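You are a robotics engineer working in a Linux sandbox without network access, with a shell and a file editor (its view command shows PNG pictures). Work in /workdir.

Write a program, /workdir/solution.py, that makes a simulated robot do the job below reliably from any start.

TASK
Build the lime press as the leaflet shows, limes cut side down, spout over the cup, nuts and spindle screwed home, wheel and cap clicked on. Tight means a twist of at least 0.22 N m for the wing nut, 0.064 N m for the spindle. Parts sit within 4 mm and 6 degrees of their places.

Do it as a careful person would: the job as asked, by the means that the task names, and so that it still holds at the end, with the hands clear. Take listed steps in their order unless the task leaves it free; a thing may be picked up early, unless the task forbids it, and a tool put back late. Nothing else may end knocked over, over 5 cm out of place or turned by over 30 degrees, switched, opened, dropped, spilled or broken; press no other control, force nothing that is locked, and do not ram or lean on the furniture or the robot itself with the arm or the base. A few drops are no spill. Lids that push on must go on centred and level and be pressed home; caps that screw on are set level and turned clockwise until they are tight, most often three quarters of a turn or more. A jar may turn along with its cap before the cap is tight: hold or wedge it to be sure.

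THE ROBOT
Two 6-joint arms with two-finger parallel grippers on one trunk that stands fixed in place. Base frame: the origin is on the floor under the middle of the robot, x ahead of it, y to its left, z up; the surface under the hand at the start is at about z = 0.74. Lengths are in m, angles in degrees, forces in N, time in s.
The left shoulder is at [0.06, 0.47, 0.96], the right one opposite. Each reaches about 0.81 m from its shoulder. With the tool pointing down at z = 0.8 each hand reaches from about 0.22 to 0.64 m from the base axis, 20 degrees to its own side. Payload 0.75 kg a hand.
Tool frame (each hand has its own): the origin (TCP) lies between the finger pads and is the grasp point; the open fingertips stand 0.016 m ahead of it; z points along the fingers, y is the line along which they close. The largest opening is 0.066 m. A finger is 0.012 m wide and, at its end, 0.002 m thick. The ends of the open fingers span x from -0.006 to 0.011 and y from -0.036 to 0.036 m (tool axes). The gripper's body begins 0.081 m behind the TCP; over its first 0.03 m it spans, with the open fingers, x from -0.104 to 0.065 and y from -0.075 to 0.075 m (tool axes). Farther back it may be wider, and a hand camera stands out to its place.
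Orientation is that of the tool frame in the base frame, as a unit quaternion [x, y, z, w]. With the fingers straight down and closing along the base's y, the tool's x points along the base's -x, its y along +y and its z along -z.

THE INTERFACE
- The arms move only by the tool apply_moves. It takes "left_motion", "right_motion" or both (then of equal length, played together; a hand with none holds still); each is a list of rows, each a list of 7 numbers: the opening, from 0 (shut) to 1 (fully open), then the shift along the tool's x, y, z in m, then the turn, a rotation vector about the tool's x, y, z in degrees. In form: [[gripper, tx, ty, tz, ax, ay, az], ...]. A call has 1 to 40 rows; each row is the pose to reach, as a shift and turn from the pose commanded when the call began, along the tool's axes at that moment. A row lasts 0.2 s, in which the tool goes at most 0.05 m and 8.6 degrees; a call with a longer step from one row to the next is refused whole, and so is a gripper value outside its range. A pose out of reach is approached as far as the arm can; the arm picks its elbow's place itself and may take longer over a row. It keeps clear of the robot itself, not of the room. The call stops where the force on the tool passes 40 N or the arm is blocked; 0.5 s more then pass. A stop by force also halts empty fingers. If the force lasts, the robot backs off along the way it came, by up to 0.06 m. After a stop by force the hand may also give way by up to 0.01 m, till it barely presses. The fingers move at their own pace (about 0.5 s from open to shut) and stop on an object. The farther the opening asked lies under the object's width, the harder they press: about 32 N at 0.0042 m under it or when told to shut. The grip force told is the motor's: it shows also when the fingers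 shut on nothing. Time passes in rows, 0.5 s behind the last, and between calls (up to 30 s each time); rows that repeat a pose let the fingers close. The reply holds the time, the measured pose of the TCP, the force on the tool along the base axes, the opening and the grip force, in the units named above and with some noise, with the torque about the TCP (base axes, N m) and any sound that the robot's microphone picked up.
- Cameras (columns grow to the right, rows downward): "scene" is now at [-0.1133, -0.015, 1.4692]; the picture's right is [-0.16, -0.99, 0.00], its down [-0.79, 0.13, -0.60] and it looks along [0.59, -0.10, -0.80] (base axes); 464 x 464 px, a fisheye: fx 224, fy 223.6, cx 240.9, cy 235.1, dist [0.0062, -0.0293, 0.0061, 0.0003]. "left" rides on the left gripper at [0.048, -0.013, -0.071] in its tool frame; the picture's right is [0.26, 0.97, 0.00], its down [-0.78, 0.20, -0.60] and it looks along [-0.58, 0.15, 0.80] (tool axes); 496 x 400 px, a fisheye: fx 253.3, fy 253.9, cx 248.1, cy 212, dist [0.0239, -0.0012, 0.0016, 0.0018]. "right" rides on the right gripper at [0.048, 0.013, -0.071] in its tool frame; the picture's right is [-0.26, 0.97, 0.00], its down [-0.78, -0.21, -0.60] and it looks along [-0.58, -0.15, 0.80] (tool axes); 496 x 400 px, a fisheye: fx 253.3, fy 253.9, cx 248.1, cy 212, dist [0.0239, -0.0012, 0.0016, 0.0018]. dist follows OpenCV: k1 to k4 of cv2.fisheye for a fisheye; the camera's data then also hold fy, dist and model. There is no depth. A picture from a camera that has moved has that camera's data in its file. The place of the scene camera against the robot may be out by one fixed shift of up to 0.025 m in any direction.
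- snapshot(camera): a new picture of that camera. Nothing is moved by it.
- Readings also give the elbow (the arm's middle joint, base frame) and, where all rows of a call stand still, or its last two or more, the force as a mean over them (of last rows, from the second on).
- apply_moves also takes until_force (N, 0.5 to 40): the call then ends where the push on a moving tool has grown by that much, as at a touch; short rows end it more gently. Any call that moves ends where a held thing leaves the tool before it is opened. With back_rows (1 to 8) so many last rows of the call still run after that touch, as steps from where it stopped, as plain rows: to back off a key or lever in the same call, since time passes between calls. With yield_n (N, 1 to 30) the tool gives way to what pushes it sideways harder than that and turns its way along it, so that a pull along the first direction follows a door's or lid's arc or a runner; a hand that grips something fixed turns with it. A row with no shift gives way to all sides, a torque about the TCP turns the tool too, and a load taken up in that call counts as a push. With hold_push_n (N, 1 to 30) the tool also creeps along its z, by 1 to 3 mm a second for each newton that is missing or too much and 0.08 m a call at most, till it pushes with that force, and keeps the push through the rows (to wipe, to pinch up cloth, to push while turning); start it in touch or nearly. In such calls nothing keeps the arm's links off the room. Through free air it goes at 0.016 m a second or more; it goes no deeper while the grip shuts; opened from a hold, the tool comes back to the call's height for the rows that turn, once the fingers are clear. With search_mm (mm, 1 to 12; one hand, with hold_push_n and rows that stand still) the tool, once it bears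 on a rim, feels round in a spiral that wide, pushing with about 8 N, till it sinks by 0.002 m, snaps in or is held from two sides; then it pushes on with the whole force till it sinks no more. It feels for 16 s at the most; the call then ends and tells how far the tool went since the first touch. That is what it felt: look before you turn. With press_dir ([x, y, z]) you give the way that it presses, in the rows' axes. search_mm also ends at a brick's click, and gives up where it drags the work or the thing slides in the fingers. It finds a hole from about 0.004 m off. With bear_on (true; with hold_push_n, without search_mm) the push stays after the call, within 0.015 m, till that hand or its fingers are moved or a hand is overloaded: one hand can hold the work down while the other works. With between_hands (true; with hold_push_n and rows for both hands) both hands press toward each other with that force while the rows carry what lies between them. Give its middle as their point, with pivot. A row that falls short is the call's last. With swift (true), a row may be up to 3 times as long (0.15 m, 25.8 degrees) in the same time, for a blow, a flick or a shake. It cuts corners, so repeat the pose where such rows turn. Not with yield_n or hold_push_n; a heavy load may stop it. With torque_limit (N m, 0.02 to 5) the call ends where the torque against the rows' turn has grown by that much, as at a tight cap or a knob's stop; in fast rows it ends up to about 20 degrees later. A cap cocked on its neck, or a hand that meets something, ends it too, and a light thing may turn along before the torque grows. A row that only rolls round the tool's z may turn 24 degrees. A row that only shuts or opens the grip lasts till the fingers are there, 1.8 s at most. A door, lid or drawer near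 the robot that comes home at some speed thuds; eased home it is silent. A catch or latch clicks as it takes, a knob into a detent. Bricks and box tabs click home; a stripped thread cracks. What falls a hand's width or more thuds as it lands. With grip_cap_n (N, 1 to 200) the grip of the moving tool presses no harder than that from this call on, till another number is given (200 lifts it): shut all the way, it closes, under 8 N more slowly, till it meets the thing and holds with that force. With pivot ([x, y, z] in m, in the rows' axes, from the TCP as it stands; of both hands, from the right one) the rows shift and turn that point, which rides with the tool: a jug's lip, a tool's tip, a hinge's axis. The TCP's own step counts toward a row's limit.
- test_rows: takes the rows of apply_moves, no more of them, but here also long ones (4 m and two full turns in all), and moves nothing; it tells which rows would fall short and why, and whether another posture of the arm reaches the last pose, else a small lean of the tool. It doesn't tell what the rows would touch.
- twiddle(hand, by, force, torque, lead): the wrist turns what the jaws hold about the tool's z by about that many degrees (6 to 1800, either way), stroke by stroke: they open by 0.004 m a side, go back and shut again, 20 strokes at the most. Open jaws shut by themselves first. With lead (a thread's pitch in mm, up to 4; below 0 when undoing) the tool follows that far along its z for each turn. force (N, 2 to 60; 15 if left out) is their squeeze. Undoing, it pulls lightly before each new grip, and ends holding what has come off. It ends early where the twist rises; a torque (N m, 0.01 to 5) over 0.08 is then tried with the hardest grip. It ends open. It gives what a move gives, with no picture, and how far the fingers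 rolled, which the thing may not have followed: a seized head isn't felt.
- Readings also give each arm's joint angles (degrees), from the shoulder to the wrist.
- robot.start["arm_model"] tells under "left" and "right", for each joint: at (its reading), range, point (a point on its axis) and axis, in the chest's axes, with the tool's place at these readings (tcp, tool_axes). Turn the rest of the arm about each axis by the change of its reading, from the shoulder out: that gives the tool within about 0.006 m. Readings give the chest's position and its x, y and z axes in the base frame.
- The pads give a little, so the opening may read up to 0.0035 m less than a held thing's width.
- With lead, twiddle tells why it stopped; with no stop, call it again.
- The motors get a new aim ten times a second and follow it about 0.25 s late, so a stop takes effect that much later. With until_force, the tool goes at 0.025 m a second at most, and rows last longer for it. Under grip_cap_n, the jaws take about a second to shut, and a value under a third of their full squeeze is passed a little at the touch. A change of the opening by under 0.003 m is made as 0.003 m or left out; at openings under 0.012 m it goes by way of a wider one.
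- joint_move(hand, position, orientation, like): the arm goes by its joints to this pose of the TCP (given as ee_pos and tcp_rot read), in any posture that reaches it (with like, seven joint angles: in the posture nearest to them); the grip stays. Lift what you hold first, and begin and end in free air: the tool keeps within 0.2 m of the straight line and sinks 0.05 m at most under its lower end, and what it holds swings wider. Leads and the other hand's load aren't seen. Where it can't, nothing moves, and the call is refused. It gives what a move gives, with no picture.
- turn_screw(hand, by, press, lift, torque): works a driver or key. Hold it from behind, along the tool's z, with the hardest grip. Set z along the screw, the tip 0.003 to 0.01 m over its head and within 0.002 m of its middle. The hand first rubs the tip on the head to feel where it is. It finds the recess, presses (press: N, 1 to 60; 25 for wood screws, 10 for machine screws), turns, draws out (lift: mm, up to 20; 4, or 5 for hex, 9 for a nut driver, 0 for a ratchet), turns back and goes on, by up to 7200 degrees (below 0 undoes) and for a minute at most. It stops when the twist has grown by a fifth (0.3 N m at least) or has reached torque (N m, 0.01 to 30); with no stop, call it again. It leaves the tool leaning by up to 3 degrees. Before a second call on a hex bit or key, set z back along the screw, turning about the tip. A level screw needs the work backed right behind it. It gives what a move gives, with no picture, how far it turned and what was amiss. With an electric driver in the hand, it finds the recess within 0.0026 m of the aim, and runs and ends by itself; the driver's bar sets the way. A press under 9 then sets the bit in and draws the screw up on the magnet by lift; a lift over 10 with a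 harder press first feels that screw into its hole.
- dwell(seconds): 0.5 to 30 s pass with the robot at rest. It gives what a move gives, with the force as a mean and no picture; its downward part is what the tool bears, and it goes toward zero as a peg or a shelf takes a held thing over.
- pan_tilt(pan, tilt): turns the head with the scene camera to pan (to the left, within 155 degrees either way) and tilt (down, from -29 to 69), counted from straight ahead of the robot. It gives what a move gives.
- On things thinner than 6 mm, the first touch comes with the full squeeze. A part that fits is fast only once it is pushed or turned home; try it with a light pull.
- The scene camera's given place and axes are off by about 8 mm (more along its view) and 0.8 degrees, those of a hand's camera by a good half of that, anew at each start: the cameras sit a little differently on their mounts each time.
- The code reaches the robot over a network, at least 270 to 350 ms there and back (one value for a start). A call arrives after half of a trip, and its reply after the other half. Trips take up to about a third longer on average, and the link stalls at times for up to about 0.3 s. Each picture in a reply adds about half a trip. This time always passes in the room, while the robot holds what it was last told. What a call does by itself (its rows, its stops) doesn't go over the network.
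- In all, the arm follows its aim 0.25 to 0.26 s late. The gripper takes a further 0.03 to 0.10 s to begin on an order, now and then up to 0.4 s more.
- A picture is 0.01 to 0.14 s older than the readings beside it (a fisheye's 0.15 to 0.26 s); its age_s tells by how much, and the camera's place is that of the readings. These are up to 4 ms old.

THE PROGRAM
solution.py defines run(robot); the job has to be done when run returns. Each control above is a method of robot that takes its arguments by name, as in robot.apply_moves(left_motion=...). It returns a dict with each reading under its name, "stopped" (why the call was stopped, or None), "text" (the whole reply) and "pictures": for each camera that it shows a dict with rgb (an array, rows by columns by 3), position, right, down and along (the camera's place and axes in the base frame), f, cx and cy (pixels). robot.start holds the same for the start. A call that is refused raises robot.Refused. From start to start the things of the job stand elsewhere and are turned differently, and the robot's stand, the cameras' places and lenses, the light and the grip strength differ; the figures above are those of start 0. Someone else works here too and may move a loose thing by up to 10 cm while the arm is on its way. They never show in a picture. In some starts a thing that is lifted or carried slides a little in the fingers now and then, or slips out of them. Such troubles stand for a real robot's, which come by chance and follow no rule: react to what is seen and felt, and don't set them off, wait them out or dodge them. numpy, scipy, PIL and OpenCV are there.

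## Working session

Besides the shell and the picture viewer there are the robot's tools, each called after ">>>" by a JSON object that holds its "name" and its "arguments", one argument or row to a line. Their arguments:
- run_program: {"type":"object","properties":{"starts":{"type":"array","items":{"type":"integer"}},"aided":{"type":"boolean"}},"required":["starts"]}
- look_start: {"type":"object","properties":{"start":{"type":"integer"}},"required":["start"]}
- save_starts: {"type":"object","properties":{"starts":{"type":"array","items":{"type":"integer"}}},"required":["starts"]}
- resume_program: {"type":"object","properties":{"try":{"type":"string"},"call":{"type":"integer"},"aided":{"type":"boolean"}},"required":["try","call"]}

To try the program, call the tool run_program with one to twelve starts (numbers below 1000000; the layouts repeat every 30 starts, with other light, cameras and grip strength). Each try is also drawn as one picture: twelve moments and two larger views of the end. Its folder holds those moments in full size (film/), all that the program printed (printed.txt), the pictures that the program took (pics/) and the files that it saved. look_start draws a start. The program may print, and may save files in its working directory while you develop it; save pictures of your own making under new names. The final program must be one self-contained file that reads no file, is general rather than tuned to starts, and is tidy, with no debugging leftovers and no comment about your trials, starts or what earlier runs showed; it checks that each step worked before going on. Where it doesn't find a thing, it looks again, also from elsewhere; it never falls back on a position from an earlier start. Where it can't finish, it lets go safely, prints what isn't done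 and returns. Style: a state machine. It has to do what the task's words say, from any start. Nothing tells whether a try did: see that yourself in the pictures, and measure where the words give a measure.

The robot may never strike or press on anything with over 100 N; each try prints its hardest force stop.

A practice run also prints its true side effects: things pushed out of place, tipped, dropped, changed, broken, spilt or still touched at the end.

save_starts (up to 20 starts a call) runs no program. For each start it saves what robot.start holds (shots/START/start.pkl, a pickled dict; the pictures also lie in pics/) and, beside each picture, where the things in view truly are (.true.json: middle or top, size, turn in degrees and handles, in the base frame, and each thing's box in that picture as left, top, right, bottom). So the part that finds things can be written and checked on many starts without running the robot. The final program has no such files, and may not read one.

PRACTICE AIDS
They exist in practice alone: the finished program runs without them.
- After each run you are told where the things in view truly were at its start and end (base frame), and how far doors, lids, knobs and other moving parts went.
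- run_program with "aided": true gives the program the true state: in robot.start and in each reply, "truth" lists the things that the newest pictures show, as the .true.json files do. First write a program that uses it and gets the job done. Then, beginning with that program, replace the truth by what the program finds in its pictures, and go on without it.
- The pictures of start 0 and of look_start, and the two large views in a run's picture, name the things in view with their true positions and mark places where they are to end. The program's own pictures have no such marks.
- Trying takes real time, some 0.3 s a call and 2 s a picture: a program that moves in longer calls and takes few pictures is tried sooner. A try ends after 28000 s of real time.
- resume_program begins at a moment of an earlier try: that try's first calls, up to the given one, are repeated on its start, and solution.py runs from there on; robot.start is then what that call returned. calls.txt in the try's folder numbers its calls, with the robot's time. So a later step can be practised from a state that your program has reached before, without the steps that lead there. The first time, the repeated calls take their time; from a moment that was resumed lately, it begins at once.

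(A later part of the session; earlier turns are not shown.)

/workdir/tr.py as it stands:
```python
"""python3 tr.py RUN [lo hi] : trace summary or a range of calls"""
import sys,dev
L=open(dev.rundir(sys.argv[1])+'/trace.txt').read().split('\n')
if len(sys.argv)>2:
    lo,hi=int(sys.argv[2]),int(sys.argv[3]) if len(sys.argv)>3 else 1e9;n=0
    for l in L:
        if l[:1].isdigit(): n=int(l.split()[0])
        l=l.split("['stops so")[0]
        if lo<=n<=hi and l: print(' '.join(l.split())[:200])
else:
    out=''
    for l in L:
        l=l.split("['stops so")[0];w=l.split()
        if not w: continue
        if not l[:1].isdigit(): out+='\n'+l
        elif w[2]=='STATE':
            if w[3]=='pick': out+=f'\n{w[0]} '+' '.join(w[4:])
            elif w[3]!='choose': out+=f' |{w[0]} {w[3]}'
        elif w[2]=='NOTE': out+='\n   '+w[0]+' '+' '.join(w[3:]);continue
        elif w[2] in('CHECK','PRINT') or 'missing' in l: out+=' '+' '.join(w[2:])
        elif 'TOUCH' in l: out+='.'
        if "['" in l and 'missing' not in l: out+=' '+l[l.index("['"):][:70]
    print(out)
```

```bash
cd /workdir; cat src/10_arm*; cat src/16_parts*
```

```text
# ---------------------------------------------------------------- arms

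UPPER_ARM = np.array([0.05955, 0, 0.3])
FOREARM = 0.3
HAND = 0.1997
FULL_OPENING, FULL_SQUEEZE = 0.066, 200
JOINT_LOW = np.array([-120, -100, 22, -130, 6, -170]) * DEG
JOINT_HIGH = np.array([120, 71, 172, 130, 122, 170]) * DEG
WRIST_REACH = 0.585
BEARING, STIFFNESS = 9, 0.9 / MM
STICKING = np.array([0.12, 0.74, 0.37, 0.1, 0.19, 0.15]) * DEG
DROOP = np.array([(0, 0.1, 0, 0, 0.07, 0), (0, 0.165, 0.135, 1, 0.7, 0)]) * DEG


def chain(shoulder, q):
    """Elbow, wrist, joint axes and tool pose for joint angles q (..., 6)."""
    q = np.moveaxis(np.asarray(q), -1, 0)
    waist = turn(Z, q[0])
    elbow = shoulder + waist @ turn(Y, q[1]) @ UPPER_ARM
    fore = waist @ turn(Y, q[1] + q[2])
    wrist = elbow + FOREARM * fore[..., 2]
    rolled = fore @ turn(Z, q[3])
    tool = rolled @ turn(Y, q[4]) @ turn(Z, q[5])
    axes = np.stack([waist[..., 2], waist[..., 1], waist[..., 1],
                     fore[..., 2], rolled[..., 1], tool[..., 2]], -2)
    return elbow, wrist, axes, pose(wrist + HAND * tool[..., 2], tool)


def joints_for(shoulder, tool):
    """Joint angles for tool poses, with the elbow up and the wrist bent down; NaN where they are out of reach."""
    wrist = tool[..., :3, 3] - HAND * tool[..., :3, 2] - shoulder
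    upper, bend = length(UPPER_ARM), np.arctan2(UPPER_ARM[0], UPPER_ARM[2])
    cosine = (length(wrist) ** 2 - upper ** 2 - FOREARM ** 2) / (2 * upper * FOREARM)
    fold = np.arccos(np.where(np.abs(cosine) <= 1, cosine, np.nan))
    waist = bearing(wrist)
    lift = (np.arctan2(length(wrist[..., :2]), wrist[..., 2]) - bend
            - np.arctan2(FOREARM * np.sin(fold), upper + FOREARM * np.cos(fold)))
    m = np.swapaxes(turn(Z, waist) @ turn(Y, lift + fold + bend), -1, -2) @ tool[..., :3, :3]
    return np.stack([waist, lift, fold + bend, np.arctan2(m[..., 1, 2], m[..., 0, 2]),
                     np.arccos(np.clip(m[..., 2, 2], -1, 1)), np.arctan2(m[..., 2, 1], -m[..., 2, 0])], -1)


def joint_margin(q):
    """Angle left to the nearest joint limit, the stretched elbow or the straight wrist."""
    return np.nan_to_num(np.minimum(q - JOINT_LOW, JOINT_HIGH - q).min(-1), nan=-1)


def jacobian(shoulder, q):
    elbow, wrist, axes, tool = chain(shoulder, q)
    pivots = np.array([shoulder, shoulder, elbow, wrist, wrist, wrist])
    return np.hstack([np.cross(axes, tool[:3, 3] - pivots), axes]).T


def weight_torques(shoulder, q):
    """Rough torque of the arm's own weight about each joint."""
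    elbow, wrist, axes, tool = chain(shoulder, q)
    hand = wrist + 0.1 * tool[..., :3, 2]
    at_wrist = 6.0 * (hand - wrist)
    at_elbow = 6.0 * (hand - elbow) + 4.4 * (wrist - elbow)
    at_shoulder = at_elbow + 17.0 * (elbow - shoulder)
    levers = np.stack([at_shoulder, at_shoulder, at_elbow, at_wrist, at_wrist, at_wrist], -2)
    return (axes * np.cross(levers, -Z)).sum(-1)


class Arm:
    """One arm. Poses are true ones: the motors' offsets and their friction are allowed for."""

    def __init__(self, robot, side):
        self.robot, self.side = robot, side
        self.sign = 1 if side == "left" else -1
        self.shoulder = np.array(robot.start["chest position"]) + [0.06, 0.47 * self.sign, 0]
        self.reading_signs = np.array([-self.sign, 1, 1, -self.sign, 1, -self.sign])
        self.offset, self.sag = np.zeros(6), np.zeros(6)
        self.take_reading(robot.start)
        picture = robot.start["pictures"][side]
        self.mount = inverse(self.tool) @ given_camera(picture)
        self.aim = self.motor.copy()
        self.wanted = self.motor.copy()
        self.heading = np.zeros(6)
        self.learnt_lag = np.zeros(6)
        self.grip, self.snapped, self.adrift = 1.0, False, True

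    def take_reading(self, reply):
        """Merges the joint, elbow and tool readings into the motors' angles."""
        self.reply = reply
        read = {name: np.array(reply[f"{self.side}_{name}"])
                for name in ("joint angles", "ee_pos", "tcp_rot", "elbow", "opening", "grip_force", "contact_force")}
        q = np.delete(read["joint angles"], 2) * DEG * self.reading_signs
        elbow, _, axes, tool = chain(self.shoulder, q)
        spin = rotation_vector(Rotation.from_quat(read["tcp_rot"]).as_matrix() @ tool[:3, :3].T)
        elbow_slope = np.cross(axes, elbow - self.shoulder).T * [1, 1, 0, 0, 0, 0]
        slope = np.vstack([jacobian(self.shoulder, q), elbow_slope, np.eye(6)])
        miss = np.concatenate([read["ee_pos"] - tool[:3, 3], spin, read["elbow"] - elbow, np.zeros(6)])
        noise = np.repeat([0.1 * MM, 0.05 * DEG, 0.2 * MM, 0.04 * DEG, 0.04 * DEG], 3)
        self.motor = q + np.linalg.lstsq(slope / noise[:, None], miss / noise, rcond=None)[0]
        self.opening, self.squeeze = float(read["opening"]), float(read["grip_force"])
        self.force = read["contact_force"]

    def true_angles(self, motor):
        return motor + self.offset + self.sag * weight_torques(self.shoulder, motor)

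    def motor_angles(self, q):
        return q - self.offset - self.sag * weight_torques(self.shoulder, q - self.offset)

    def tool_at(self, q):
        return chain(self.shoulder, q)[3]

    @property
    def q(self):
        return self.true_angles(self.motor)

    @property
    def tool(self):
        return self.tool_at(self.q)

    @property
    def intended(self):
        return self.tool_at(self.true_angles(self.wanted))

    def solve(self, tool):
        return joints_for(self.shoulder, tool)

    def lag(self, motor, heading):
        """How far the joints stay from their aim after moving the given way."""
        return DROOP[0] + DROOP[1] * weight_torques(self.shoulder, motor) + self.learnt_lag - heading * STICKING

    def play(self, rows, **options):
        """One call of rows; returns why the robot stopped or fell short, or None."""
        self.take_reading(self.robot.apply_moves(**{f"{self.side}_motion": rows}, **options))
        self.listen(self.reply)
        stopped = self.reply["stopped"] or ("out of reach" if "out of reach" in self.reply["text"] else None)
        if stopped:
            self.lose_aim()
        return stopped

    def listen(self, reply):
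        self.snapped = self.snapped or any(sound in str(reply.get("heard")) for sound in ("snap", "click"))

    def send(self, aims, **options):
        """Plays motor aims as rows."""
        tools = self.tool_at(np.array([self.aim, *aims]))
        steps = np.concatenate([tools[:1], *[between(a, b, 0.048, 8.4 * DEG) for a, b in zip(tools, tools[1:])]])
        for first in range(0, len(steps) - 1, 40):
            if stopped := self.play(self.rows(steps[first], steps[first + 1:first + 41]), **options):
                return stopped
        self.aim = aims[-1]
        return None

    def rows(self, start, tools):
        steps = inverse(start) @ tools
        turns = rotation_vector(steps[:, :3, :3]) / DEG
        return np.column_stack([np.full(len(steps), self.grip), steps[:, :3, 3], turns]).tolist()

    def lose_aim(self):
        """After a stop the robot aims at about where it is."""
        self.wanted, self.heading, self.adrift = self.motor.copy(), np.zeros(6), True
        self.aim = self.motor - self.lag(self.motor, self.heading)

    def relax(self):
        """Takes the push off by aiming at where the arm is."""
        self.wanted, self.heading = self.motor.copy(), np.zeros(6)
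        self.send([self.motor - self.lag(self.motor, self.heading)] * 2)

    def aims_for(self, path):
        """Motor aims that make the joints pass through the true angles of a path."""
        aims = []
        for motor in self.motor_angles(np.asarray(path)):
            self.heading = np.clip(self.heading + (motor - self.wanted) / (0.05 * DEG), -1, 1)
            self.wanted = motor
            aims.append(motor - self.lag(motor, self.heading))
        return aims

    def follow(self, path, rest=1, free=True, **options):
        """Moves through true joint angles. A move in free air begins where the arm is, not where it was meant to
        be, and the lag at its end is learnt."""
        if free:
            self.wanted = self.motor.copy()
        aims = self.aims_for(path)
        stopped = self.send(aims + aims[-1:] * rest, **options)
        if free and rest and not stopped and self.force[2] < BEARING:
            miss = np.clip(self.motor - self.wanted, -0.6 * DEG, 0.6 * DEG)
            self.learnt_lag = np.clip(self.learnt_lag + 0.25 * miss, -0.8 * DEG, 0.8 * DEG)
            self.wanted = self.motor.copy()
        return stopped

    def line(self, start, goal, step=0.02, level_first=False):
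        """True joint angles along the straight way between tool poses, or first across and then down."""
        stops = [start, shifted(goal, (start - goal)[2, 3] * Z), goal] if level_first else [start, goal]
        path = self.solve(np.concatenate([between(a, b, step) for a, b in zip(stops, stops[1:])]))
        if joint_margin(path).min() < -3 * DEG:
            raise Failed(f"the {self.side} arm can't reach")
        return path

    def jump(self, q):
        """Goes by the joints to true angles; afterwards the aim is known exactly."""
        self.heading, self.adrift = np.zeros(6), False
        aim = self.motor_angles(q) - self.lag(q, self.heading)
        tool = self.tool_at(aim)
        like = np.insert(aim * self.reading_signs / DEG, 2, 0)
        self.take_reading(self.robot.joint_move(
            hand=self.side, position=tool[:3, 3].tolist(),
            orientation=Rotation.from_matrix(tool[:3, :3]).as_quat().tolist(), like=like.tolist()))
        self.aim, self.wanted = aim, self.motor.copy()

    def roll(self, angle, step, advance=0.0, **options):
        """Sets the fingers, advances along the hand's axis and turns about it."""
        angles = np.linspace(0, angle, int(abs(angle) / step) + 2)[0 if advance else 1:]
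        rows = [[self.grip] + [0] * 6] + [[self.grip, 0, 0, advance, 0, 0, float(angle / DEG)] for angle in angles]
        self.aim, self.wanted = (self.solve(self.tool_at(q) @ pose(advance * Z)) + [0, 0, 0, 0, 0, angle]
                                 for q in (self.aim, self.wanted))
        return self.play(rows, **options)

    def set_opening(self, width, rest=2, **options):
        self.grip = float(np.clip(width / FULL_OPENING, 0, 1))
        self.send([self.aim] * rest, **options)

    def shut(self, force=FULL_SQUEEZE):
        self.set_opening(0, grip_cap_n=force)

    def look(self):
        reply = self.robot.snapshot(camera=self.side)
        self.listen(reply)
        return View(reply["pictures"][self.side], self)


# ---------------------------------------------------------------- the parts, in mm, each as it stands when built in

POST_SPAN, CUP_AHEAD = 93.8, 111.5
WING = [(8.0, 1.5), (17.9, 8.2), (19.6, 16.9), (15.7, 23.0), (11.1, 21.0), (8.0, 12.0)]
FLAT = np.array([[0, 0, 1.0], [1, 0, 0], [0, 1, 0]])

BASE_OUTLINE = [(-65.6, -112.4), (35, -112.4), (149.6, -39.4), (149.6, 39.4), (35, 112.4), (-65.6, 112.4)]
DOME = [(22.4 * abs(np.cos(a)) ** 0.92, 25.6 * np.sin(a) ** 0.92) for a in np.linspace(0, np.pi / 2, 12)]
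SPOUT = [block((75, 103), ys, zs) for ys, zs in (((-13.7, 13.7), (7, 10)), ((-13.7, -11.6), (10, 23)),
                                                 ((11.6, 13.7), (10, 23)))]
STUDS = [lathe([(2.4, 10), (2.4, 15.5), (0, 15.5)], turn(Z, yaw * DEG) @ (63.3, 0, 0)) for yaw in range(30, 360, 60)]


class Kind(Shape):
    """A kind of thing: its colour, the height of its plainest outline, the sweep of turns in which it looks
    different when upright, and the tilts at which it may also lie, as it comes or after a fall."""

    def __init__(self, colour, level, sweep, *lofts, rests=(), falls=(), spacing=2.5):
        super().__init__(*lofts, spacing=spacing * MM)
        self.colour, self.level, self.sweep, self.small = colour, level * MM, sweep * DEG, self.radius < 0.05
        self.rests, self.falls = ([turn(Y, tilt * DEG) for tilt in tilts] for tilts in ((0, *rests), falls))

    def reckon_with_falls(self):
        self.rests, self.falls = self.rests + self.falls, []

    def resting(self, axes, place, support=TABLE):
        """The frame with these axes that lies on a level support, its middle over a place."""
        middle = axes @ self.middle
        return pose((*(place[:2] - middle[:2]), support - (self.corners @ axes[2]).min()), axes)


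KINDS = {
    "base": Kind("green", 16, 360, slab(rounded(BASE_OUTLINE, 25), 5, 12.3),
                 lathe([(0, 15), (46.8, 15), (46.8, 72), (41, 72), (41, 66), (0, 66)]),
                 tube(24.5, 29, 15, 19, (CUP_AHEAD, 0, 0)), block((0, 5), (0, 5), (0, 5)),
                 *[lathe([(0, 15), (8.65, 15), (8.65, 112), (3.75, 112), (3.75, 195), (0, 195)], (0, y, 0))
                   for y in (-POST_SPAN, POST_SPAN)], spacing=3),
    "leaflet": Kind("paper", 8, 70, slab([(0, 0), (195, 0), (135, 265), (1, 4)], -210, 210, turn(X, np.pi / 2)),
                    spacing=5),
    "rack": Kind("wood", 8, 360, block((-55, 55), (-140, 140), (0, 8)), tube(7.5, 15.5, 8, 40, (24, 110, 0)),
                 *[lathe([(0, 8), (3.2, 8), (3.2, 22), (0, 22)], (25, y, 0)) for y in (0, 50)],
                 *[block((-46, -6), (y - 4, y + 4), (8, 16)) for y in (-18, -60)], spacing=3),
    "board": Kind("white", 8, 180, block((-38, 38), (-95, 95), (0, 8)), spacing=3),
    "pan": Kind("steel", 28, 0, lathe([(0, 0), (40, 0), (40, 7), (75.8, 7), (75.8, 9.8), (0, 9.8)]),
                open_tube(73.1, 75.8, 9.8, 28, 9.1), *SPOUT, *STUDS, spacing=3),
    "ring": Kind("steel", 50, 0, tube(55.8, 59.2, 0, 50), spacing=3),
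    "plate": Kind("green", 4, 0, lathe([(0, 0), (53.6, 0), (53.6, 5.5), (15.7, 5.8), (11.8, 12), (11.3, 39), (0, 39)])),
    "sieve": Kind("brass", 4, 0, lathe([(0, 0), (53.8, 0), (53.8, 3.5), (5.5, 3.5), (5.5, 24), (0, 24)])),
    "crossbar": Kind("green", 16, 180, block((-15, 15), (-110, 110), (0, 16)), tube(7.6, 14.1, 16, 19.7),
                     *[tube(4.69, 4.7, 16, 16.01, (0, y, 0)) for y in (-POST_SPAN, POST_SPAN)]),
    "lime": Kind("lime", 8, 0, lathe([(0, 0), *DOME]), spacing=2),
    "wheel": Kind("black", 16, 0, tube(20.9, 27.9, 1, 14.5), tube(5.4, 11, 0, 16), spacing=2),
    "strainer": Kind("black", 28, 0, lathe([(15, 0), (16, 0), (21, 11), (27.5, 11), (27.5, 23), (26, 23),
                                            (26, 12.3), (20.2, 12.3), (15, 0)]), spacing=2),
    "cup": Kind("steel", 40, 0, lathe([(0, 0), (22.8, 0), (25.8, 40), (24.8, 40), (21.8, 1.5), (0, 1.5)]),
                falls=[86, 180], spacing=2),
    "cap": Kind("red", 16, 0, lathe([(5.2, 0), (9, 0), (9, 13.5), (5, 18), (0, 18)]), falls=[90, 180], spacing=1),
    "sleeve": Kind("brass", 50, 0, tube(4.4, 8.9, 0, 50), rests=[90], spacing=1.5),
    "washer": Kind("steel", 16, 0, tube(4.4, 10.6, 0, 3), spacing=1),
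    "spindle": Kind("steel", 16, 0, lathe([(0, 0), (3.6, 0), (6.9, 3.7), (6.9, 46), (13.8, 46), (13.8, 61.4),
                                           (4.8, 61.4), (4.8, 88), (0, 88)]), rests=[85], spacing=1.5),
    "nut": Kind("steel", 16, 180, tube(4.3, 8.45, 0, 11.3), slab(WING, -1.7, 1.7, FLAT),
                slab(WING, -1.7, 1.7, turn(Z, np.pi) @ FLAT), rests=[90], spacing=1),
}
COUNTS = {"lime": 3, "sleeve": 2, "washer": 2, "nut": 2}
FIXTURES = ("leaflet", "rack", "board")


@dataclass(eq=False)
class Thing:
    name: str
    frame: np.ndarray
    score: float = 0.0
    seat: object = None

    @property
    def kind(self):
        return KINDS[self.name]

    @property
    def middle(self):
        return carry(self.frame, self.kind.middle)

    @property
    def points(self):
        return carry(self.frame, self.kind.points)
```

```bash
cd /workdir; cat src/60_plan*
```

```text
# ---------------------------------------------------------------- keeping clear

def skin(sections, spacing):
    """Points (m) on a solid given in mm by its cross-sections: z, least and most x, least and most y."""
    sections, points = np.array(sections, float), []
    for z in np.linspace(sections[0, 0], sections[-1, 0], int(np.ptp(sections[:, 0]) / spacing) + 2):
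        x0, x1, y0, y1 = (np.interp(-z, -sections[:, 0], column) for column in sections[:, 1:].T)
        xs, ys = (np.linspace(low, high, int((high - low) / 9) + 2) for low, high in ((x0, x1), (y0, y1)))
        points += [(x, y, z) for x in xs for y in ys if z == sections[0, 0] or x in (x0, x1) or y in (y0, y1)]
    return np.array(points) * MM


FINGER = skin([(16, -1.3, 9, 0, 2.3), (-36, -21, 23, 5, 25), (-50, -26, 28, 6, 26), (-70, -23, 23, 6, 26)], 6)
GRIPPER = np.concatenate([skin(sections, 12) for sections in (
    [(-70, -26, 26, -80, 80), (-104, -26, 26, -80, 80)], [(-68, 30, 62, -27, 27), (-82, 30, 70, -27, 27)],
    [(-84, -100, -30, -27, 27), (-101, -112, -30, -27, 27), (-135, -116, -30, -27, 27)],
    [(-128, -38, 38, -38, 38), (-210, -38, 38, -38, 38)])])
MARGINS = np.array([0, 2, 4, 7, 11, 18])
TALLEST_LOOSE = 0.045
MAP_CORNER, MAP_SIZE = np.array([0, -0.85]), (960, 1800)


def hand_points(opening):
    finger = FINGER + [0, opening / 2, 0]
    return np.concatenate([finger, finger * [1, -1, 1], GRIPPER])


def map_cells(points):
    return tuple(np.clip((points[..., k] - MAP_CORNER[k]) / MM + 0.5, 0, MAP_SIZE[k] - 1).astype(np.int32)
                 for k in range(2))


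def height_map(things):
    """The height of the things over the table in cells of a millimetre, in steps of a tenth."""
    heights = np.zeros(MAP_SIZE, np.int16)
    for thing in things:
        points = np.concatenate([thing.points, carry(thing.frame, thing.kind.edge_points)])
        own, cells = np.zeros_like(heights), map_cells(points)
        np.maximum.at(own, cells, ((points[:, 2] - TABLE) / MM * 10).astype(np.int16))
        window = tuple(slice(max(cell.min() - 35, 0), cell.max() + 35) for cell in cells)
        kernel = np.ones((int(3 * thing.kind.spacing / MM) | 1,) * 2, np.uint8)
        heights[window] = np.maximum(heights[window], cv2.morphologyEx(own[window], cv2.MORPH_CLOSE, kernel))
    return heights


def widened(image, by):
    return cv2.dilate(image, cv2.getStructuringElement(cv2.MORPH_ELLIPSE, (2 * by + 1, 2 * by + 1)))


class Terrain:
    """What stands on the table, what is planned to, and the robot's trunk, as height maps widened by margins."""

    def __init__(self, things, arms, planned=()):
        heights = height_map(things)
        if planned:
            heights = np.maximum(heights, widened(height_map(planned), 8))
        heights[:175] = np.maximum(heights[:175], 1050)
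        for arm in arms:
            cv2.circle(heights, tuple(int(cell) for cell in map_cells(arm.shoulder)[::-1]), 110, 2700, -1)
        self.maps = [heights]
        for step in np.diff(MARGINS):
            self.maps.append(widened(self.maps[-1], int(step)))

    def gaps(self, points, level=0):
        """How high points are over what lies under them."""
        return points[..., 2] - TABLE - self.maps[level][map_cells(points)] * (MM / 10)

    def room(self, arm, q, points):
        """The widest margin (mm) that points riding on the tool have in each posture, or -1."""
        elbow, wrist, _, tools = chain(arm.shoulder, q)
        along, across = np.array(list(itertools.product(np.linspace(0, 0.6, 8), (-0.025, 0, 0.025)))).T[..., None]
        sideways = unit(np.cross(elbow - wrist, Z))
        forearm = wrist[:, None] + along * (elbow - wrist)[:, None] + across * sideways[:, None] - 0.05 * Z
        room = np.full(len(q), -1)
        for first in range(0, len(q), 1000):
            left = np.arange(first, min(first + 1000, len(q)))
            left = left[self.gaps(forearm[left], -1).min(1) > 0]
            placed = carry(tools[left].astype(np.float32), points).astype(np.float32)
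            for level, margin in enumerate(MARGINS):
                clear = self.gaps(placed, level).min(1, initial=1) > -1.2 * MM
                left, placed = left[clear], placed[clear]
                room[left] = margin
        return room


def raised(arm, q, height):
    """The posture with the tool at a height, drawn toward the shoulder as far as the reach demands."""
    tool = arm.tool_at(q)
    tool[2, 3] = max(height, tool[2, 3])
    wrist = tool[:3, 3] - HAND * tool[:3, 2] - arm.shoulder
    most = np.sqrt(max(max(WRIST_REACH, length(chain(arm.shoulder, q)[1] - arm.shoulder)) ** 2 - wrist[2] ** 2, 0))
    tool[:2, 3] -= unit(wrist[:2]) * max(length(wrist[:2]) - most, 0)
    up = arm.solve(tool)
    up[5] = q[5] + wrap(up[5] - q[5])
    return np.clip(up, np.minimum(JOINT_LOW, q), np.maximum(JOINT_HIGH, q))


def joint_line(arm, start, end, step=0.028):
    """Postures between two, the first left out."""
    tools = arm.tool_at(np.linspace(start, end, 9))
    way = length(np.diff(tools[:, :3, 3], axis=0)).sum()
    spin = length(rotation_vector(np.swapaxes(tools[:-1, :3, :3], 1, 2) @ tools[1:, :3, :3])).sum()
    return np.linspace(start, end, int(max(way / step, spin / (7 * DEG))) + 2)[1:]


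def route(arm, start, goal, terrain, points):
    """Postures that take points riding on the tool up, over whatever is in the way, and down to a goal."""
    heights = [arm.tool_at(q)[2, 3] for q in (start, goal)]
    for level in max(heights) + np.array([0, 0.025, 0.05, 0.08, 0.11, 0.15, 0.19, 0.24, 0.3]):
        up, down = ([raised(arm, q, z) for z in np.linspace(low, level, int((level - low) / 0.025) + 2)]
                    for q, low in zip((start, goal), heights))
        if np.isnan([up[-1], down[-1]]).any():
            break
        across = joint_line(arm, up[-1], down[-1], 0.015)
        swept_points = carry(arm.tool_at(across), points)
        lowest = terrain.gaps(swept_points, -1).min()
        if len(across) > 5:
            lowest = min(lowest, swept_points[..., 2].min() - TABLE - TALLEST_LOOSE)
        if lowest > 14 * MM and terrain.room(arm, np.array([*up[3:], *across, *down[1:]]), points).min() >= 0:
            rise, fall = (leg[1:] if level > low + 2 * MM else [] for leg, low in zip((up, down), heights))
            return np.array([*rise, *rise[-1:], *joint_line(arm, up[-1], down[-1]), *fall[::-1], goal])
    raise Failed(f"the {arm.side} arm has no free way")


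# ---------------------------------------------------------------- planning transfers

FINGER_GAP, TIGHT_GAP, RELEASE_GAP = 7 * MM, 3.5 * MM, 2 * MM
BRUSHING = np.array([2, 4, 6]) * MM


def opening_for(grasp, gap=FINGER_GAP):
    return min(grasp.width + 2 * gap, FULL_OPENING)


def posture_cost(arm, tools, rise):
    """How awkward it is for an arm to come down by a height onto tool poses."""
    q, above_q = arm.solve(tools), arm.solve(shifted(tools, rise * Z))
    margin = np.minimum(joint_margin(q), joint_margin(above_q)) / DEG
    lean = angle_between(tools[..., :3, 2], -Z) / DEG
    cost = (np.maximum(20 - margin, 0) / 10) ** 2 + (lean / 40) ** 2 + (q[..., 3] / 1.5) ** 2 + (q[..., 5] / 4) ** 2
    return q, np.where(margin > 2, cost, np.inf)


def grasp_costs(arm, name, frames, terrain, gap=TIGHT_GAP, rise=0.04, along=np.zeros(3)):
    """For each frame of a part and each grasp, the least cost over the part's symmetries, and that symmetry.
    Fingers that close along a given direction cost less."""
    grasps = GRASPS[name]
    tools = frames[:, None, None] @ symmetries(name)[:, None] @ np.array([grasp.tool for grasp in grasps])
    costs = np.full(tools.shape[:3], np.inf)
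    slant = np.abs(tools[..., 2, 1])
    usable = (tools[..., 2, 2] < -0.45) & (slant < np.where(np.arange(len(frames)) == 0, 0.75, 0.1)[:, None, None])
    for index, grasp in enumerate(grasps):
        chosen = usable[:, :, index]
        q, cost = posture_cost(arm, tools[:, :, index][chosen], rise)
        able = np.isfinite(cost)
        room = terrain.room(arm, q[able], hand_points(opening_for(grasp, gap)))
        cost[able] += np.where(room < 0, np.inf, 16 / (room + 2.0))
        costs[:, :, index][chosen] = cost + grasp.cost + (slant[:, :, index][chosen] / 0.3) ** 2
    costs -= 15 * (tools[..., :3, 1] @ along) ** 2
    return costs.min(1), costs.argmin(1)


def within_reach(name, frames, arms, terrain):
    """For each frame of a part, whether an arm can take it from there."""
    return np.any([np.isfinite(grasp_costs(arm, name, frames, terrain)[0]).any(1) for arm in arms], 0)


def can_take(thing, arms, terrain):
    return within_reach(thing.name, thing.frame[None], arms, terrain)[0]


def terrain_in_turn(name, site, things, arms):
    """The fixtures, and the press on a site as far as it is built when the last part of a name has its turn."""
    press = [Thing("base", site)]
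    last = max(index for index, seat in enumerate(SEATS) if seat.name == name)
    press += [Thing(seat.name, seat.on(press[0])) for seat in SEATS[:last]]
    return Terrain([thing for thing in things if thing.name in FIXTURES], arms, press)


def staging_frames(thing, arms, taken, area):
    """Ways to put a thing down for a while: where both arms reach, near the building arm, and near the thing."""
    kind, taken = thing.kind, taken.copy()
    (x0, x1), (y0, y1) = map_cells(area)
    taken[:x0] = taken[x1:] = taken[:, :y0] = taken[:, y1:] = True
    free = cv2.distanceTransform((~taken).astype(np.uint8), cv2.DIST_L2, 3) * MM
    spots = np.array(list(itertools.product(*[np.arange(low, high, 0.02) for low, high in area.T])))
    shapes = []
    for rest in kind.rests[thing.name == "spindle":]:
        sweep = 2 * np.pi / (len(symmetries(thing.name)) if rest[2, 2] > 0.99 else 1)
        shapes += [kind.resting(turn(Z, yaw) @ rest, np.zeros(2))
                   for yaw in np.arange(0, sweep - DEG, min(sweep / 12, 30 * DEG) if sweep > 1 else 1)]
    shapes, shifts = np.array(shapes), np.column_stack([spots, np.zeros(len(spots))])
    outlines = carry(shapes, kind.points[::len(kind.points) // 120 + 1])
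    spare = np.array([free[map_cells(outline + shifts[:, None])].min(1) for outline in outlines])
    roomiest = np.where(spare.max(0) > 0.013, np.minimum(spare.max(0), 0.04), -np.inf)
    reach = np.array([length(spots - arm.shoulder[:2]) for arm in arms])
    away, chosen = length(spots - thing.middle[:2]), set()
    for rank, count in ((reach.max(0), 7), (np.abs(reach[0] - 0.42) + 0.3 * away, 4),
                        (away + np.maximum(reach.min(0) - 0.5, 0), 3)):
        rank = rank - 1.5 * roomiest
        for _ in range(count):
            chosen.add(index := rank.argmin())
            rank[length(spots - spots[index]) < 0.03] += 1
    frames = [shifted(shape, shifts[index]) for index in chosen for shape in shapes[spare[:, index] > 0.013]]
    return np.array(frames).reshape(-1, 4, 4)


@dataclass
class Transfer:
    """One arm takes a thing by a grasp and puts it down; the turns pick among the thing's symmetries."""
    arm: Arm
    thing: Thing
    seat: Seat = None
    grasp: Grasp = None
    start_turn: np.ndarray = field(default_factory=pose)
    end_turn: np.ndarray = field(default_factory=pose)
    goal: np.ndarray = None


def plan_transfer(thing, seat, base, arms, terrain, staging, mishaps, at_once=True):
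    """The first of the cheapest transfers that bring a thing to its seat, by way of staging frames if need be.
    Where nothing else will do, the back of a finger may brush what stands beside the thing."""
    name, grasps, turns = thing.name, GRASPS[thing.name], symmetries(thing.name)
    frames = np.concatenate([thing.frame[None], staging])
    seating = np.array([grasp.seating for grasp in grasps])
    goal = seat.on(base)
    last, last_turn = grasp_costs(arms[0], name, shifted(goal, Z * seat.release * MM)[None], terrain, RELEASE_GAP,
                                  (25 + seat.entry - seat.release) * MM)
    last = last[0] + seating if at_once else seating
    costs, best_turns = zip(*[grasp_costs(arm, name, frames, terrain) for arm in arms])
    for arm, cost, best_turn in zip(arms, costs, best_turns):
        for overlap in BRUSHING:
            shut = np.isinf(cost[0])
            brushing, brushing_turn = grasp_costs(arm, name, frames[:1], terrain, TIGHT_GAP - overlap)
            cost[0, shut], best_turn[0, shut] = brushing[0, shut] + 20 + 3 * overlap / MM, brushing_turn[0, shut]
        cost += [3 * mishaps[arm, grasp] for grasp in grasps]
    direct = costs[0] + last
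    remaining = direct.min(1)
    moves = np.array([(cost[:, None] + cost).min(-1) for cost in costs]) + 5
    moves += 2 * length(frames[:, None, :3, 3] - frames[:, :3, 3])
    moves[:, :, 0] = np.inf
    for _ in range(2):
        remaining = np.minimum(remaining, (moves + remaining).min((0, 2)))
    first = moves[:, 0] + remaining
    if at_once and direct[0].min() <= first.min() and np.isfinite(direct[0].min()):
        g = direct[0].argmin()
        return Transfer(arms[0], thing, seat, grasps[g], turns[best_turns[0][0, g]], turns[last_turn[0, g]])
    if not np.isfinite(first.min()):
        raise Lost(thing, "can't be brought to its place as it seems to lie")
    a, f = np.unravel_index(first.argmin(), first.shape)
    g = (costs[a][0] + costs[a][f]).argmin()
    start_turn, goal = turns[best_turns[a][0, g]], frames[f] @ turns[best_turns[a][f, g]]
    return Transfer(arms[a], thing, None, grasps[g], start_turn, goal=goal)


def plan_put_down(transfer, terrain, frames):
    """The transfer that sets a thing, held as it is, on the handiest of some frames."""
    arm, name = transfer.arm, transfer.thing.name
    costs, turns = (table[:, GRASPS[name].index(transfer.grasp)] for table in grasp_costs(arm, name, frames, terrain))
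    best = (costs + 10 * length(frames[:, :3, 3] - arm.tool[:3, 3])).argmin()
    if not np.isfinite(costs[best]):
        raise Failed(f"there is no place to put the {name} down")
    return replace(transfer, seat=None, goal=frames[best] @ symmetries(name)[turns[best]])


# ---------------------------------------------------------------- planning where the base stands

ROD_HOLD = 168


def base_awkwardness(frames, arm):
    """How far the building arm is from easy reach of a base; infinite where it can't work on it."""
    spots = carry(frames, np.array([(0, 0, 0), (0, -POST_SPAN, 0), (0, POST_SPAN, 0), (CUP_AHEAD, 0, 0)]) * MM)
    reach = length(spots[..., :2] - arm.shoulder[:2])
    spare = np.minimum(np.array([0.515, 0.53, 0.53, 0.57]) - reach, reach - 0.27).min(-1)
    return np.where(spare > 0, (np.maximum(0.05 - spare, 0) / 0.02) ** 2, np.inf)


def slide(start, end, count=12):
    """Frames of the base on its way over the table."""
    share = np.linspace(0, 1, count)
    spin = wrap(bearing(end[:3, 0]) - bearing(start[:3, 0]))
    return pose(start[:3, 3] + share[:, None] * (end - start)[:3, 3], turn(Z, share * spin) @ start[:3, :3])


def swept(frames, points):
    """Which points the base's plate passes over on its way, with a margin that grows along it."""
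    corners = np.array(rounded(BASE_OUTLINE, 25))[::3] * MM
    normals = unit(np.roll(corners, -1, 0) - corners)[:, ::-1] * [1, -1]
    inside = np.zeros(len(points), bool)
    for back, margin in zip(inverse(frames), np.linspace(4 * MM, 18 * MM, len(frames))):
        inside |= (carry(back, points)[:, :2] @ normals.T - (corners * normals).sum(1)).max(1) < margin
    return inside


def swept_cells(frames):
    cells = np.argwhere(np.ones((MAP_SIZE[0] // 4, MAP_SIZE[1] // 4))) * 4 * MM + MAP_CORNER + 2 * MM
    inside = swept(frames, np.column_stack([cells, np.full(len(cells), TABLE)]))
    return np.kron(inside.reshape(MAP_SIZE[0] // 4, -1), np.ones((4, 4), bool))


def rod_holds(frames, arms, terrain):
    """The cost, and for each arm the tool's pose in the base's frame, of the best two-handed hold along a way."""
    options = []
    for arm in arms:
        holds = np.array([pose((0, y * MM, 0)) @ grasp.tool for y in POSTS
                          for grasp in pinches((0, 0, ROD_HOLD), 7.6, 8, (35, 45, 55), yaws=range(0, 360, 15))])
        q, cost = posture_cost(arm, frames[::len(frames) // 4, None] @ holds, 0.045)
        cost = cost.max(0)
        for index in np.flatnonzero(np.isfinite(cost)):
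            if terrain.room(arm, q[:, index], hand_points(0.03)).min() < MARGINS[-2]:
                cost[index] = np.inf
        options.append([(cost[index], holds[index]) for index in np.argsort(cost)[:12] if np.isfinite(cost[index])])
    hand = hand_points(0.03)[::6]
    for (a, first), (b, second) in sorted(itertools.product(*options), key=lambda pair: pair[0][0] + pair[1][0]):
        if length(carry(first, hand)[:, None] - carry(second, hand)).min() > 0.035:
            return a + b, (first, second)
    return np.inf, None


def plan_drag(base, things, arms, area):
    """Frames that take the base to where the left arm can build on it, with the least to clear out of the way."""
    grid = np.array(list(itertools.product(np.arange(0.28, 0.6, 0.015), np.arange(0, 0.4, 0.015),
                                           np.arange(-90, 91, 10) * DEG)))
    ends = pose(np.column_stack([grid[:, :2], np.full(len(grid), base.frame[2, 3])]),
                turn(Z, grid[:, 2]) @ base.frame[:3, :3])
    rods = carry(ends, np.array([(0, y, 0) for y in POSTS]) * MM)
    stretch = np.maximum(length(rods[..., :2] - arms[1].shoulder[:2]).min(1) - 0.67, 0)
    crowding = np.maximum(0.115 - rods[..., 1].min(1), 0)
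    cost = (base_awkwardness(ends, arms[0]) + (stretch / 0.025) ** 2 + (crowding / 0.025) ** 2
            + 12 * length(grid[:, :2] - base.frame[:2, 3]) + 1.5 * grid[:, 2] ** 2)
    cost[carry(ends, base.kind.corners[::9])[..., 0].min(1) < area[0, 0] - 0.005] = np.inf
    others = [thing for thing in things if thing is not base]
    outlines = [thing.points[::len(thing.points) // 150 + 1] for thing in others]
    owners = np.repeat(np.arange(len(others)), [len(outline) for outline in outlines])
    tolls = np.array([np.inf if thing.name in FIXTURES else 2 for thing in others])
    tried = [index for index in np.argsort(cost)[:500] if np.isfinite(cost[index])]
    for index in tried:
        cost[index] += tolls[np.unique(owners[swept(slide(base.frame, ends[index]), np.concatenate(outlines))])].sum()
    fixtures = [thing for thing in others if thing.name in FIXTURES]
    terrain, before = Terrain(fixtures, arms), Terrain([base, *fixtures], arms)
    shut_in = [thing for thing in others
               if thing not in fixtures and not can_take(thing, arms, before) and can_take(thing, arms, terrain)]
    for index in sorted(tried, key=lambda index: cost[index])[:40]:
        frames, after = slide(base.frame, ends[index]), Terrain(fixtures, arms, [Thing("base", ends[index])])
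        if np.isfinite(cost[index]) and all(can_take(thing, arms, after) for thing in shut_in):
            if rod_holds(frames, arms, terrain)[0] < 9:
                return frames
    raise Failed("there is no way to bring the base within reach")
```

```bash
cd /workdir; python3 tr.py 043.45 675 700 | cut -c1-200; echo; python3 tr.py 043.56 786 815 | cut -c1-200; cat /tmp/t5.py
```

```text
675 1514s/1410 fit base [673, 675] 0.45 [0.1 0.4 0.2] [ 0.1 -0. -0. ] 0.1s
675 1514s/1410 fit washer [673, 675] 0.53 [-1. -0.3 -0.1] [ 0.1 0.1 -0. ] 0.1s
675 1514s/1410 CHECK washer [ 1. -0.3 0.3] [-0.1 0.1 -0. ] True
675 1514s/1410 STATE choose
675 1514s/1417 STATE pick right nut stage w39 lean40
676 1524s/1421 l 15 [ 300. 400. 1030.] err [ 0.7 -0.6 -2.9] [ 0.2 -0.4 -0.2] F [ 6.5 -1.3 1.8] op65.7
677 1531s/1423 r 25 [ 541.6 -133.4 799.9] err [ 2. 0.1 -0.8] [ 0.1 0.2 -0.1] F [-5.2 -4.5 3.7] op66.1
678 1531s/1424 fit nut [678] 0.38 [-0.5 -2. -0. ] [-15.4 0.7 11.8] 0.1s
679 1534s/1425 r 4 [ 543.8 -164.4 784.9] err [ 0.1 -0.5 1.4] [ 0.1 0. -0. ] F [-4. -2.1 4. ] op52.8
680 1534s/1426 fit nut [678, 680] 0.41 [0. 0. 0.4] [ 1.1 -0.2 -0.8] 0.2s
681 1536s/1427 r 2 [ 544.2 -165.8 779.8] err [ 2.3 -1.4 1.3] [ 0.3 0.3 -0. ] F [ 5.1 5.1 -5.6] op52.8
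682 1537s/1427 r 3 [ 544.2 -165.8 767.1] err [ 0.9 -1.5 -0.6] [0.2 0.1 0.2] F [-3.5 -4.5 4.6] op52.8
683 1538s/1428 r 1 [ 544.2 -165.8 767.1] err [ 0.3 -0.5 -0. ] [0.1 0. 0.1] F [-4.3 -3.6 4.7] op52.8
684 1540s/1429 r 2 TOUCH [ 544.2 -165.8 763.1] err [-2.3 0.5 -1.1] [-0.2 -0.2 -0.3] F [-3.9 -4. 5.9] op52.8
685 1542s/1430 r open 0.0 -> 0.0 sq25 moved [-0.3 0.7 0.7]
685 1542s/1430 PRINT pick: the nut isn't gripped
685 1542s/1430 STATE recover right nut stage w39 lean40
686 1543s/1430 r open 7.0 -> 6.1 sq0 moved [ 0. 1.3 -0.2]
687 1545s/1431 r 4 [ 545.2 -163.1 795.5] err [1. 0.2 0. ] [-0.1 0. -0.1] F [ 6. 5.2 -7.1] op6.1
687 1545s/1431 STATE choose
687 1545s/1431 STATE search
688 1550s/1433 r 16 [ 533.8 -204.4 885.4] err [-0.5 -1.8 0.1] [ 0.4 -0.1 -0.1] F [-10.2 -5.5 -0.2] op65.7
690 1555s/1436 r 15 [ 539.1 -176.2 891.2] err [-1.1 0.7 -1.5] [-0.2 -0.1 0.2] F [-5.9 -4.5 1.4] op65.7
691 1555s/1437 STATE locate
691 1555s/1446 [('spindle', np.float64(0.31))] missing []
691 1555s/1446 STATE choose
691 1555s/1454 STATE pick right nut stage w17 lean20
692 1572s/1459 r 14 [ 582.6 -192.1 810.4] err [-1.4 -0.9 -0.2] [ 0.1 -0.3 -0.1] F [ 0.2 -0.6 3. ] op65.7
693 1572s/1460 fit nut [693] 0.42 [ 0.3 -0.3 -0.7] [-0.5 -0. -1.4] 0.1s
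694 1575s/1461 r 5 [ 576.8 -163. 795.4] err [-1.5 -0.2 -1.4] [-0.1 -0.4 0.1] F [1.4 1.1 2.7] op30.8
695 1575s/1462 fit nut [693, 695] 0.41 [-0.2 0.1 0.3] [ 0.4 -0. 1.3] 0.2s
696 1577s/1463 r 2 [ 577.2 -162.8 791.7] err [-0.3 0.6 -0.4] [-0.1 -0. 0.1] F [-8.9 -5.8 3.1] op30.8
697 1580s/1463 r 6 [ 577.2 -162.8 769.7] err [ 0.4 -0.6 -0.1] [0.1 0. 0.1] F [-0.3 0.5 3. ] op30.8
698 1581s/1464 r 3 TOUCH [ 577.2 -162.8 765.7] err [-0.2 -0.2 -1.1] [ 0.1 -0. -0. ] F [-8.5 -5.4 3.6] op30.8
699 1583s/1465 r open 0.0 -> 16.0 sq33 moved [-0.6 0.1 0.4]
700 1584s/1466 r 4 [ 577.6 -162.8 791.7] err [0.5 0.9 2.1] [-0.3 -0.1 -0.2] F [ 5.7 4.5 -5.5] op16.0
700 1584s/1466 STATE put_down right nut stage w17 lean20

786 1844s/1623 fit base [783, 786] 0.46 [0.2 0.3 0.4] [ 0. -0.1 -0.1] 0.2s
786 1844s/1623 fit nut [783, 786] 0.37 [-1.6 -1.1 -0.1] [ -0.2 0.2 -27.6] 0.3s
786 1844s/1623 CHECK nut [-1.9 -0.2 0.1] [ -0.1 -0.2 -22.3] True
786 1844s/1623 STATE choose
786 1844s/1629 STATE pick right nut stage w39 lean46
787 1854s/1632 l 12 [ 300. 400. 1030.] err [ 2.3 -2. -1.9] [-0. -0.5 0. ] F [ 5.6 -1.9 3.4] op65.7
788 1862s/1635 r 33 [ 481.6 -533.8 793.3] err [-0.8 0.4 -1.6] [ 0. -0.1 -0.1] F [-3.6 0.7 3.7] op66.1
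789 1862s/1636 fit nut [789] 0.36 [-0.1 0.6 0.4] [14.5 -0.1 12.4] 0.2s
790 1865s/1637 r 5 [ 465.8 -508.8 778.3] err [-0.7 -2.4 0.1] [ 0.1 0.1 -0.2] F [-3.9 0.9 4.6] op52.8
791 1865s/1638 fit nut [789, 791] 0.34 [-0.7 0. 0.3] [-13.9 0.2 -12.9] 0.2s
792 1867s/1639 r 2 [ 465.7 -509.2 772.1] err [-1.1 -1.5 0.7] [ 0.1 0.1 -0.1] F [-4.6 2.3 4.1] op52.8
793 1869s/1640 r 5 [ 465.7 -509.2 754.2] err [-1.5 -0.8 0.5] [ 0.1 0.2 -0.2] F [-4.5 2.7 4. ] op52.8
794 1871s/1641 r 2 TOUCH [ 465.7 -509.2 750.2] err [ 0.9 -0.7 -1.4] [ 0.2 0.2 -0.3] F [-11.3 0.7 15.3] op54.0
795 1872s/1641 r open 0.0 -> 45.6 sq0 moved [ 1.6 -0.6 1.3] ['stopped in row 1 (right hand): the force on the tool passed its limit at 40 N (the readings are from after the stop); the commanded pose i
795 1872s/1641 PRINT pick: the nut isn't gripped
795 1872s/1641 STATE recover right nut stage w39 lean46
796 1873s/1642 r open 52.6 -> 52.4 sq0 moved [-0.6 -0.1 -0.5]
797 1875s/1643 r 4 [ 465.8 -507.6 781.9] err [-2. -0.5 -0.4] [ 0.1 -0.4 0.4] F [ 6.8 -2.1 -5.7] op52.4
797 1875s/1643 STATE choose
797 1875s/1643 STATE search
799 1884s/1646 r 28 [ 473.8 -514.9 880. ] err [-1. -1.4 0.5] [ 0.3 -0.2 0.2] F [-7.7 -0.1 0.1] op66.1
801 1889s/1649 r 14 [ 482.3 -542.5 874.5] err [ 1.6 -0.7 -0.2] [ 0.5 0.2 -0.1] F [ 1.2 -1. 2.3] op66.1
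802 1889s/1650 STATE locate
802 1889s/1651 [('nut', np.float64(0.31))] missing []
802 1889s/1651 STATE choose
802 1889s/1660 STATE pick right nut stage w39 lean55
804 1905s/1665 r 39 [ 480.7 -533.4 795.9] err [-2.2 -0.7 1.7] [-0.1 0.1 -0.1] F [ 0.2 -0.4 2.9] op66.1
805 1905s/1665 fit nut [805] 0.32 [-0.1 0.3 -0.2] [18.9 -0.9 6.1] 0.1s
806 1908s/1666 r 4 [ 467.6 -505.4 780.9] err [2.8 1.8 0.8] [-0.3 0.2 -0.3] F [-2.5 0.5 1.5] op52.8
807 1908s/1667 fit nut [805, 807] 0.31 [-0.5 -0.5 0.9] [ 0.4 -0. -0.6] 0.2s
808 1910s/1668 r 2 [ 468.7 -507.3 774.7] err [-0.1 0.9 0.2] [ 0.1 -0. 0.1] F [-4.9 2.4 3.3] op52.8
809 1912s/1668 r 5 [ 468.7 -507.3 756.4] err [ 0.5 -0.5 0.4] [ 0.1 -0.1 -0.1] F [-5.4 0.3 4.7] op52.8
810 1914s/1669 r 3 TOUCH [ 468.7 -507.3 752.4] err [ 2. 0.9 -0.1] [-0.2 0.4 0.4] F [-3.5 1.3 4.6] op52.8
811 1916s/1670 r open 0.0 -> 12.9 sq33 moved [ 0.4 -0.1 0.5]
811 1916s/1670 PRINT pick: the nut isn't gripped
811 1916s/1670 STATE recover right nut stage w39 lean55
812 1917s/1671 r open 19.9 -> 20.1 sq0 moved [-0.4 0.3 -0.3]
813 1919s/1671 r 4 [ 470.8 -507.3 783.4] err [ 0.1 1.8 -0.5] [ 0.1 -0.1 0.3] F [ 5.9 -1.1 -5.9] op20.1
813 1919s/1671 STATE choose
813 1919s/1671 STATE search
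814 1926s/1674 r 28 [ 476.5 -513.7 880. ] err [-0.1 -0. -0.3] [-0.1 0.1 -0.1] F [-9.1 1. -0.4] op65.7
import sys; sys.path.insert(0,'/workdir')
import numpy as np, press as P, fitview as fv, off, re, glob, os
np.set_printoptions(precision=1,suppress=True)
rows=[]
for d in sorted(glob.glob('/workdir/runs/042*')+glob.glob('/workdir/runs/03[2-8]*')):
    run=os.path.basename(d);L=open(d+'/trace.txt').read().split('\n');F=fv.fits(run)
    for i,l in enumerate(L):
        w=l.split()
        if len(w)>7 and w[2]=='STATE' and w[3]=='pick' and w[5]=='nut' and w[7]=='w39':
            n=int(w[0]);j=i+1
            while j<len(L) and 'STATE' not in L[j]: j+=1
            seg=L[i:j];T=[s for s in seg if 'TOUCH' in s]
            if not T: continue
            m=int(T[0].split()[0])
            f=[f for f in F if f['name']=='nut' and n<f['views'][-1][0]<m][-1];fr=f['frame'];vt=f['views'][-1][2]
            lean=P.angle_between(vt[:3,2],-P.Z)/P.DEG
            side='cam_up' if vt[2,0]>0 else 'cam_dn'
            ax=vt[:3,:3].T@fr[:3,2]
            nums=[float(x) for x in re.findall(r'-?\d+\.\d*',T[0].split('err')[1])]
            op=[s for s in seg if ' open ' in s][0].split('->')[1].split()[0]
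            H=[s for s in L[j:j+6] if 'HELD' in s]
            roll=np.degrees(np.arcsin(np.abs(fr[2,:2]).min())) 
            rows.append((side,round(lean),f"{run[:3]}.{run[-2:]} {m} {w[4][0]} {w[8]} ax{ax[[0,2]]} roll{roll:.0f} z{P.carry(fr,np.array([0,0,.016]))[2]*1e3:.1f} s{f['score']:.2f} err{np.array(nums[:3])} op{op}",' '.join(H[0].split()[6:-1]) if H else 'FAIL'))
for r in sorted(rows):
    if r[1]>15: print(*r)
```

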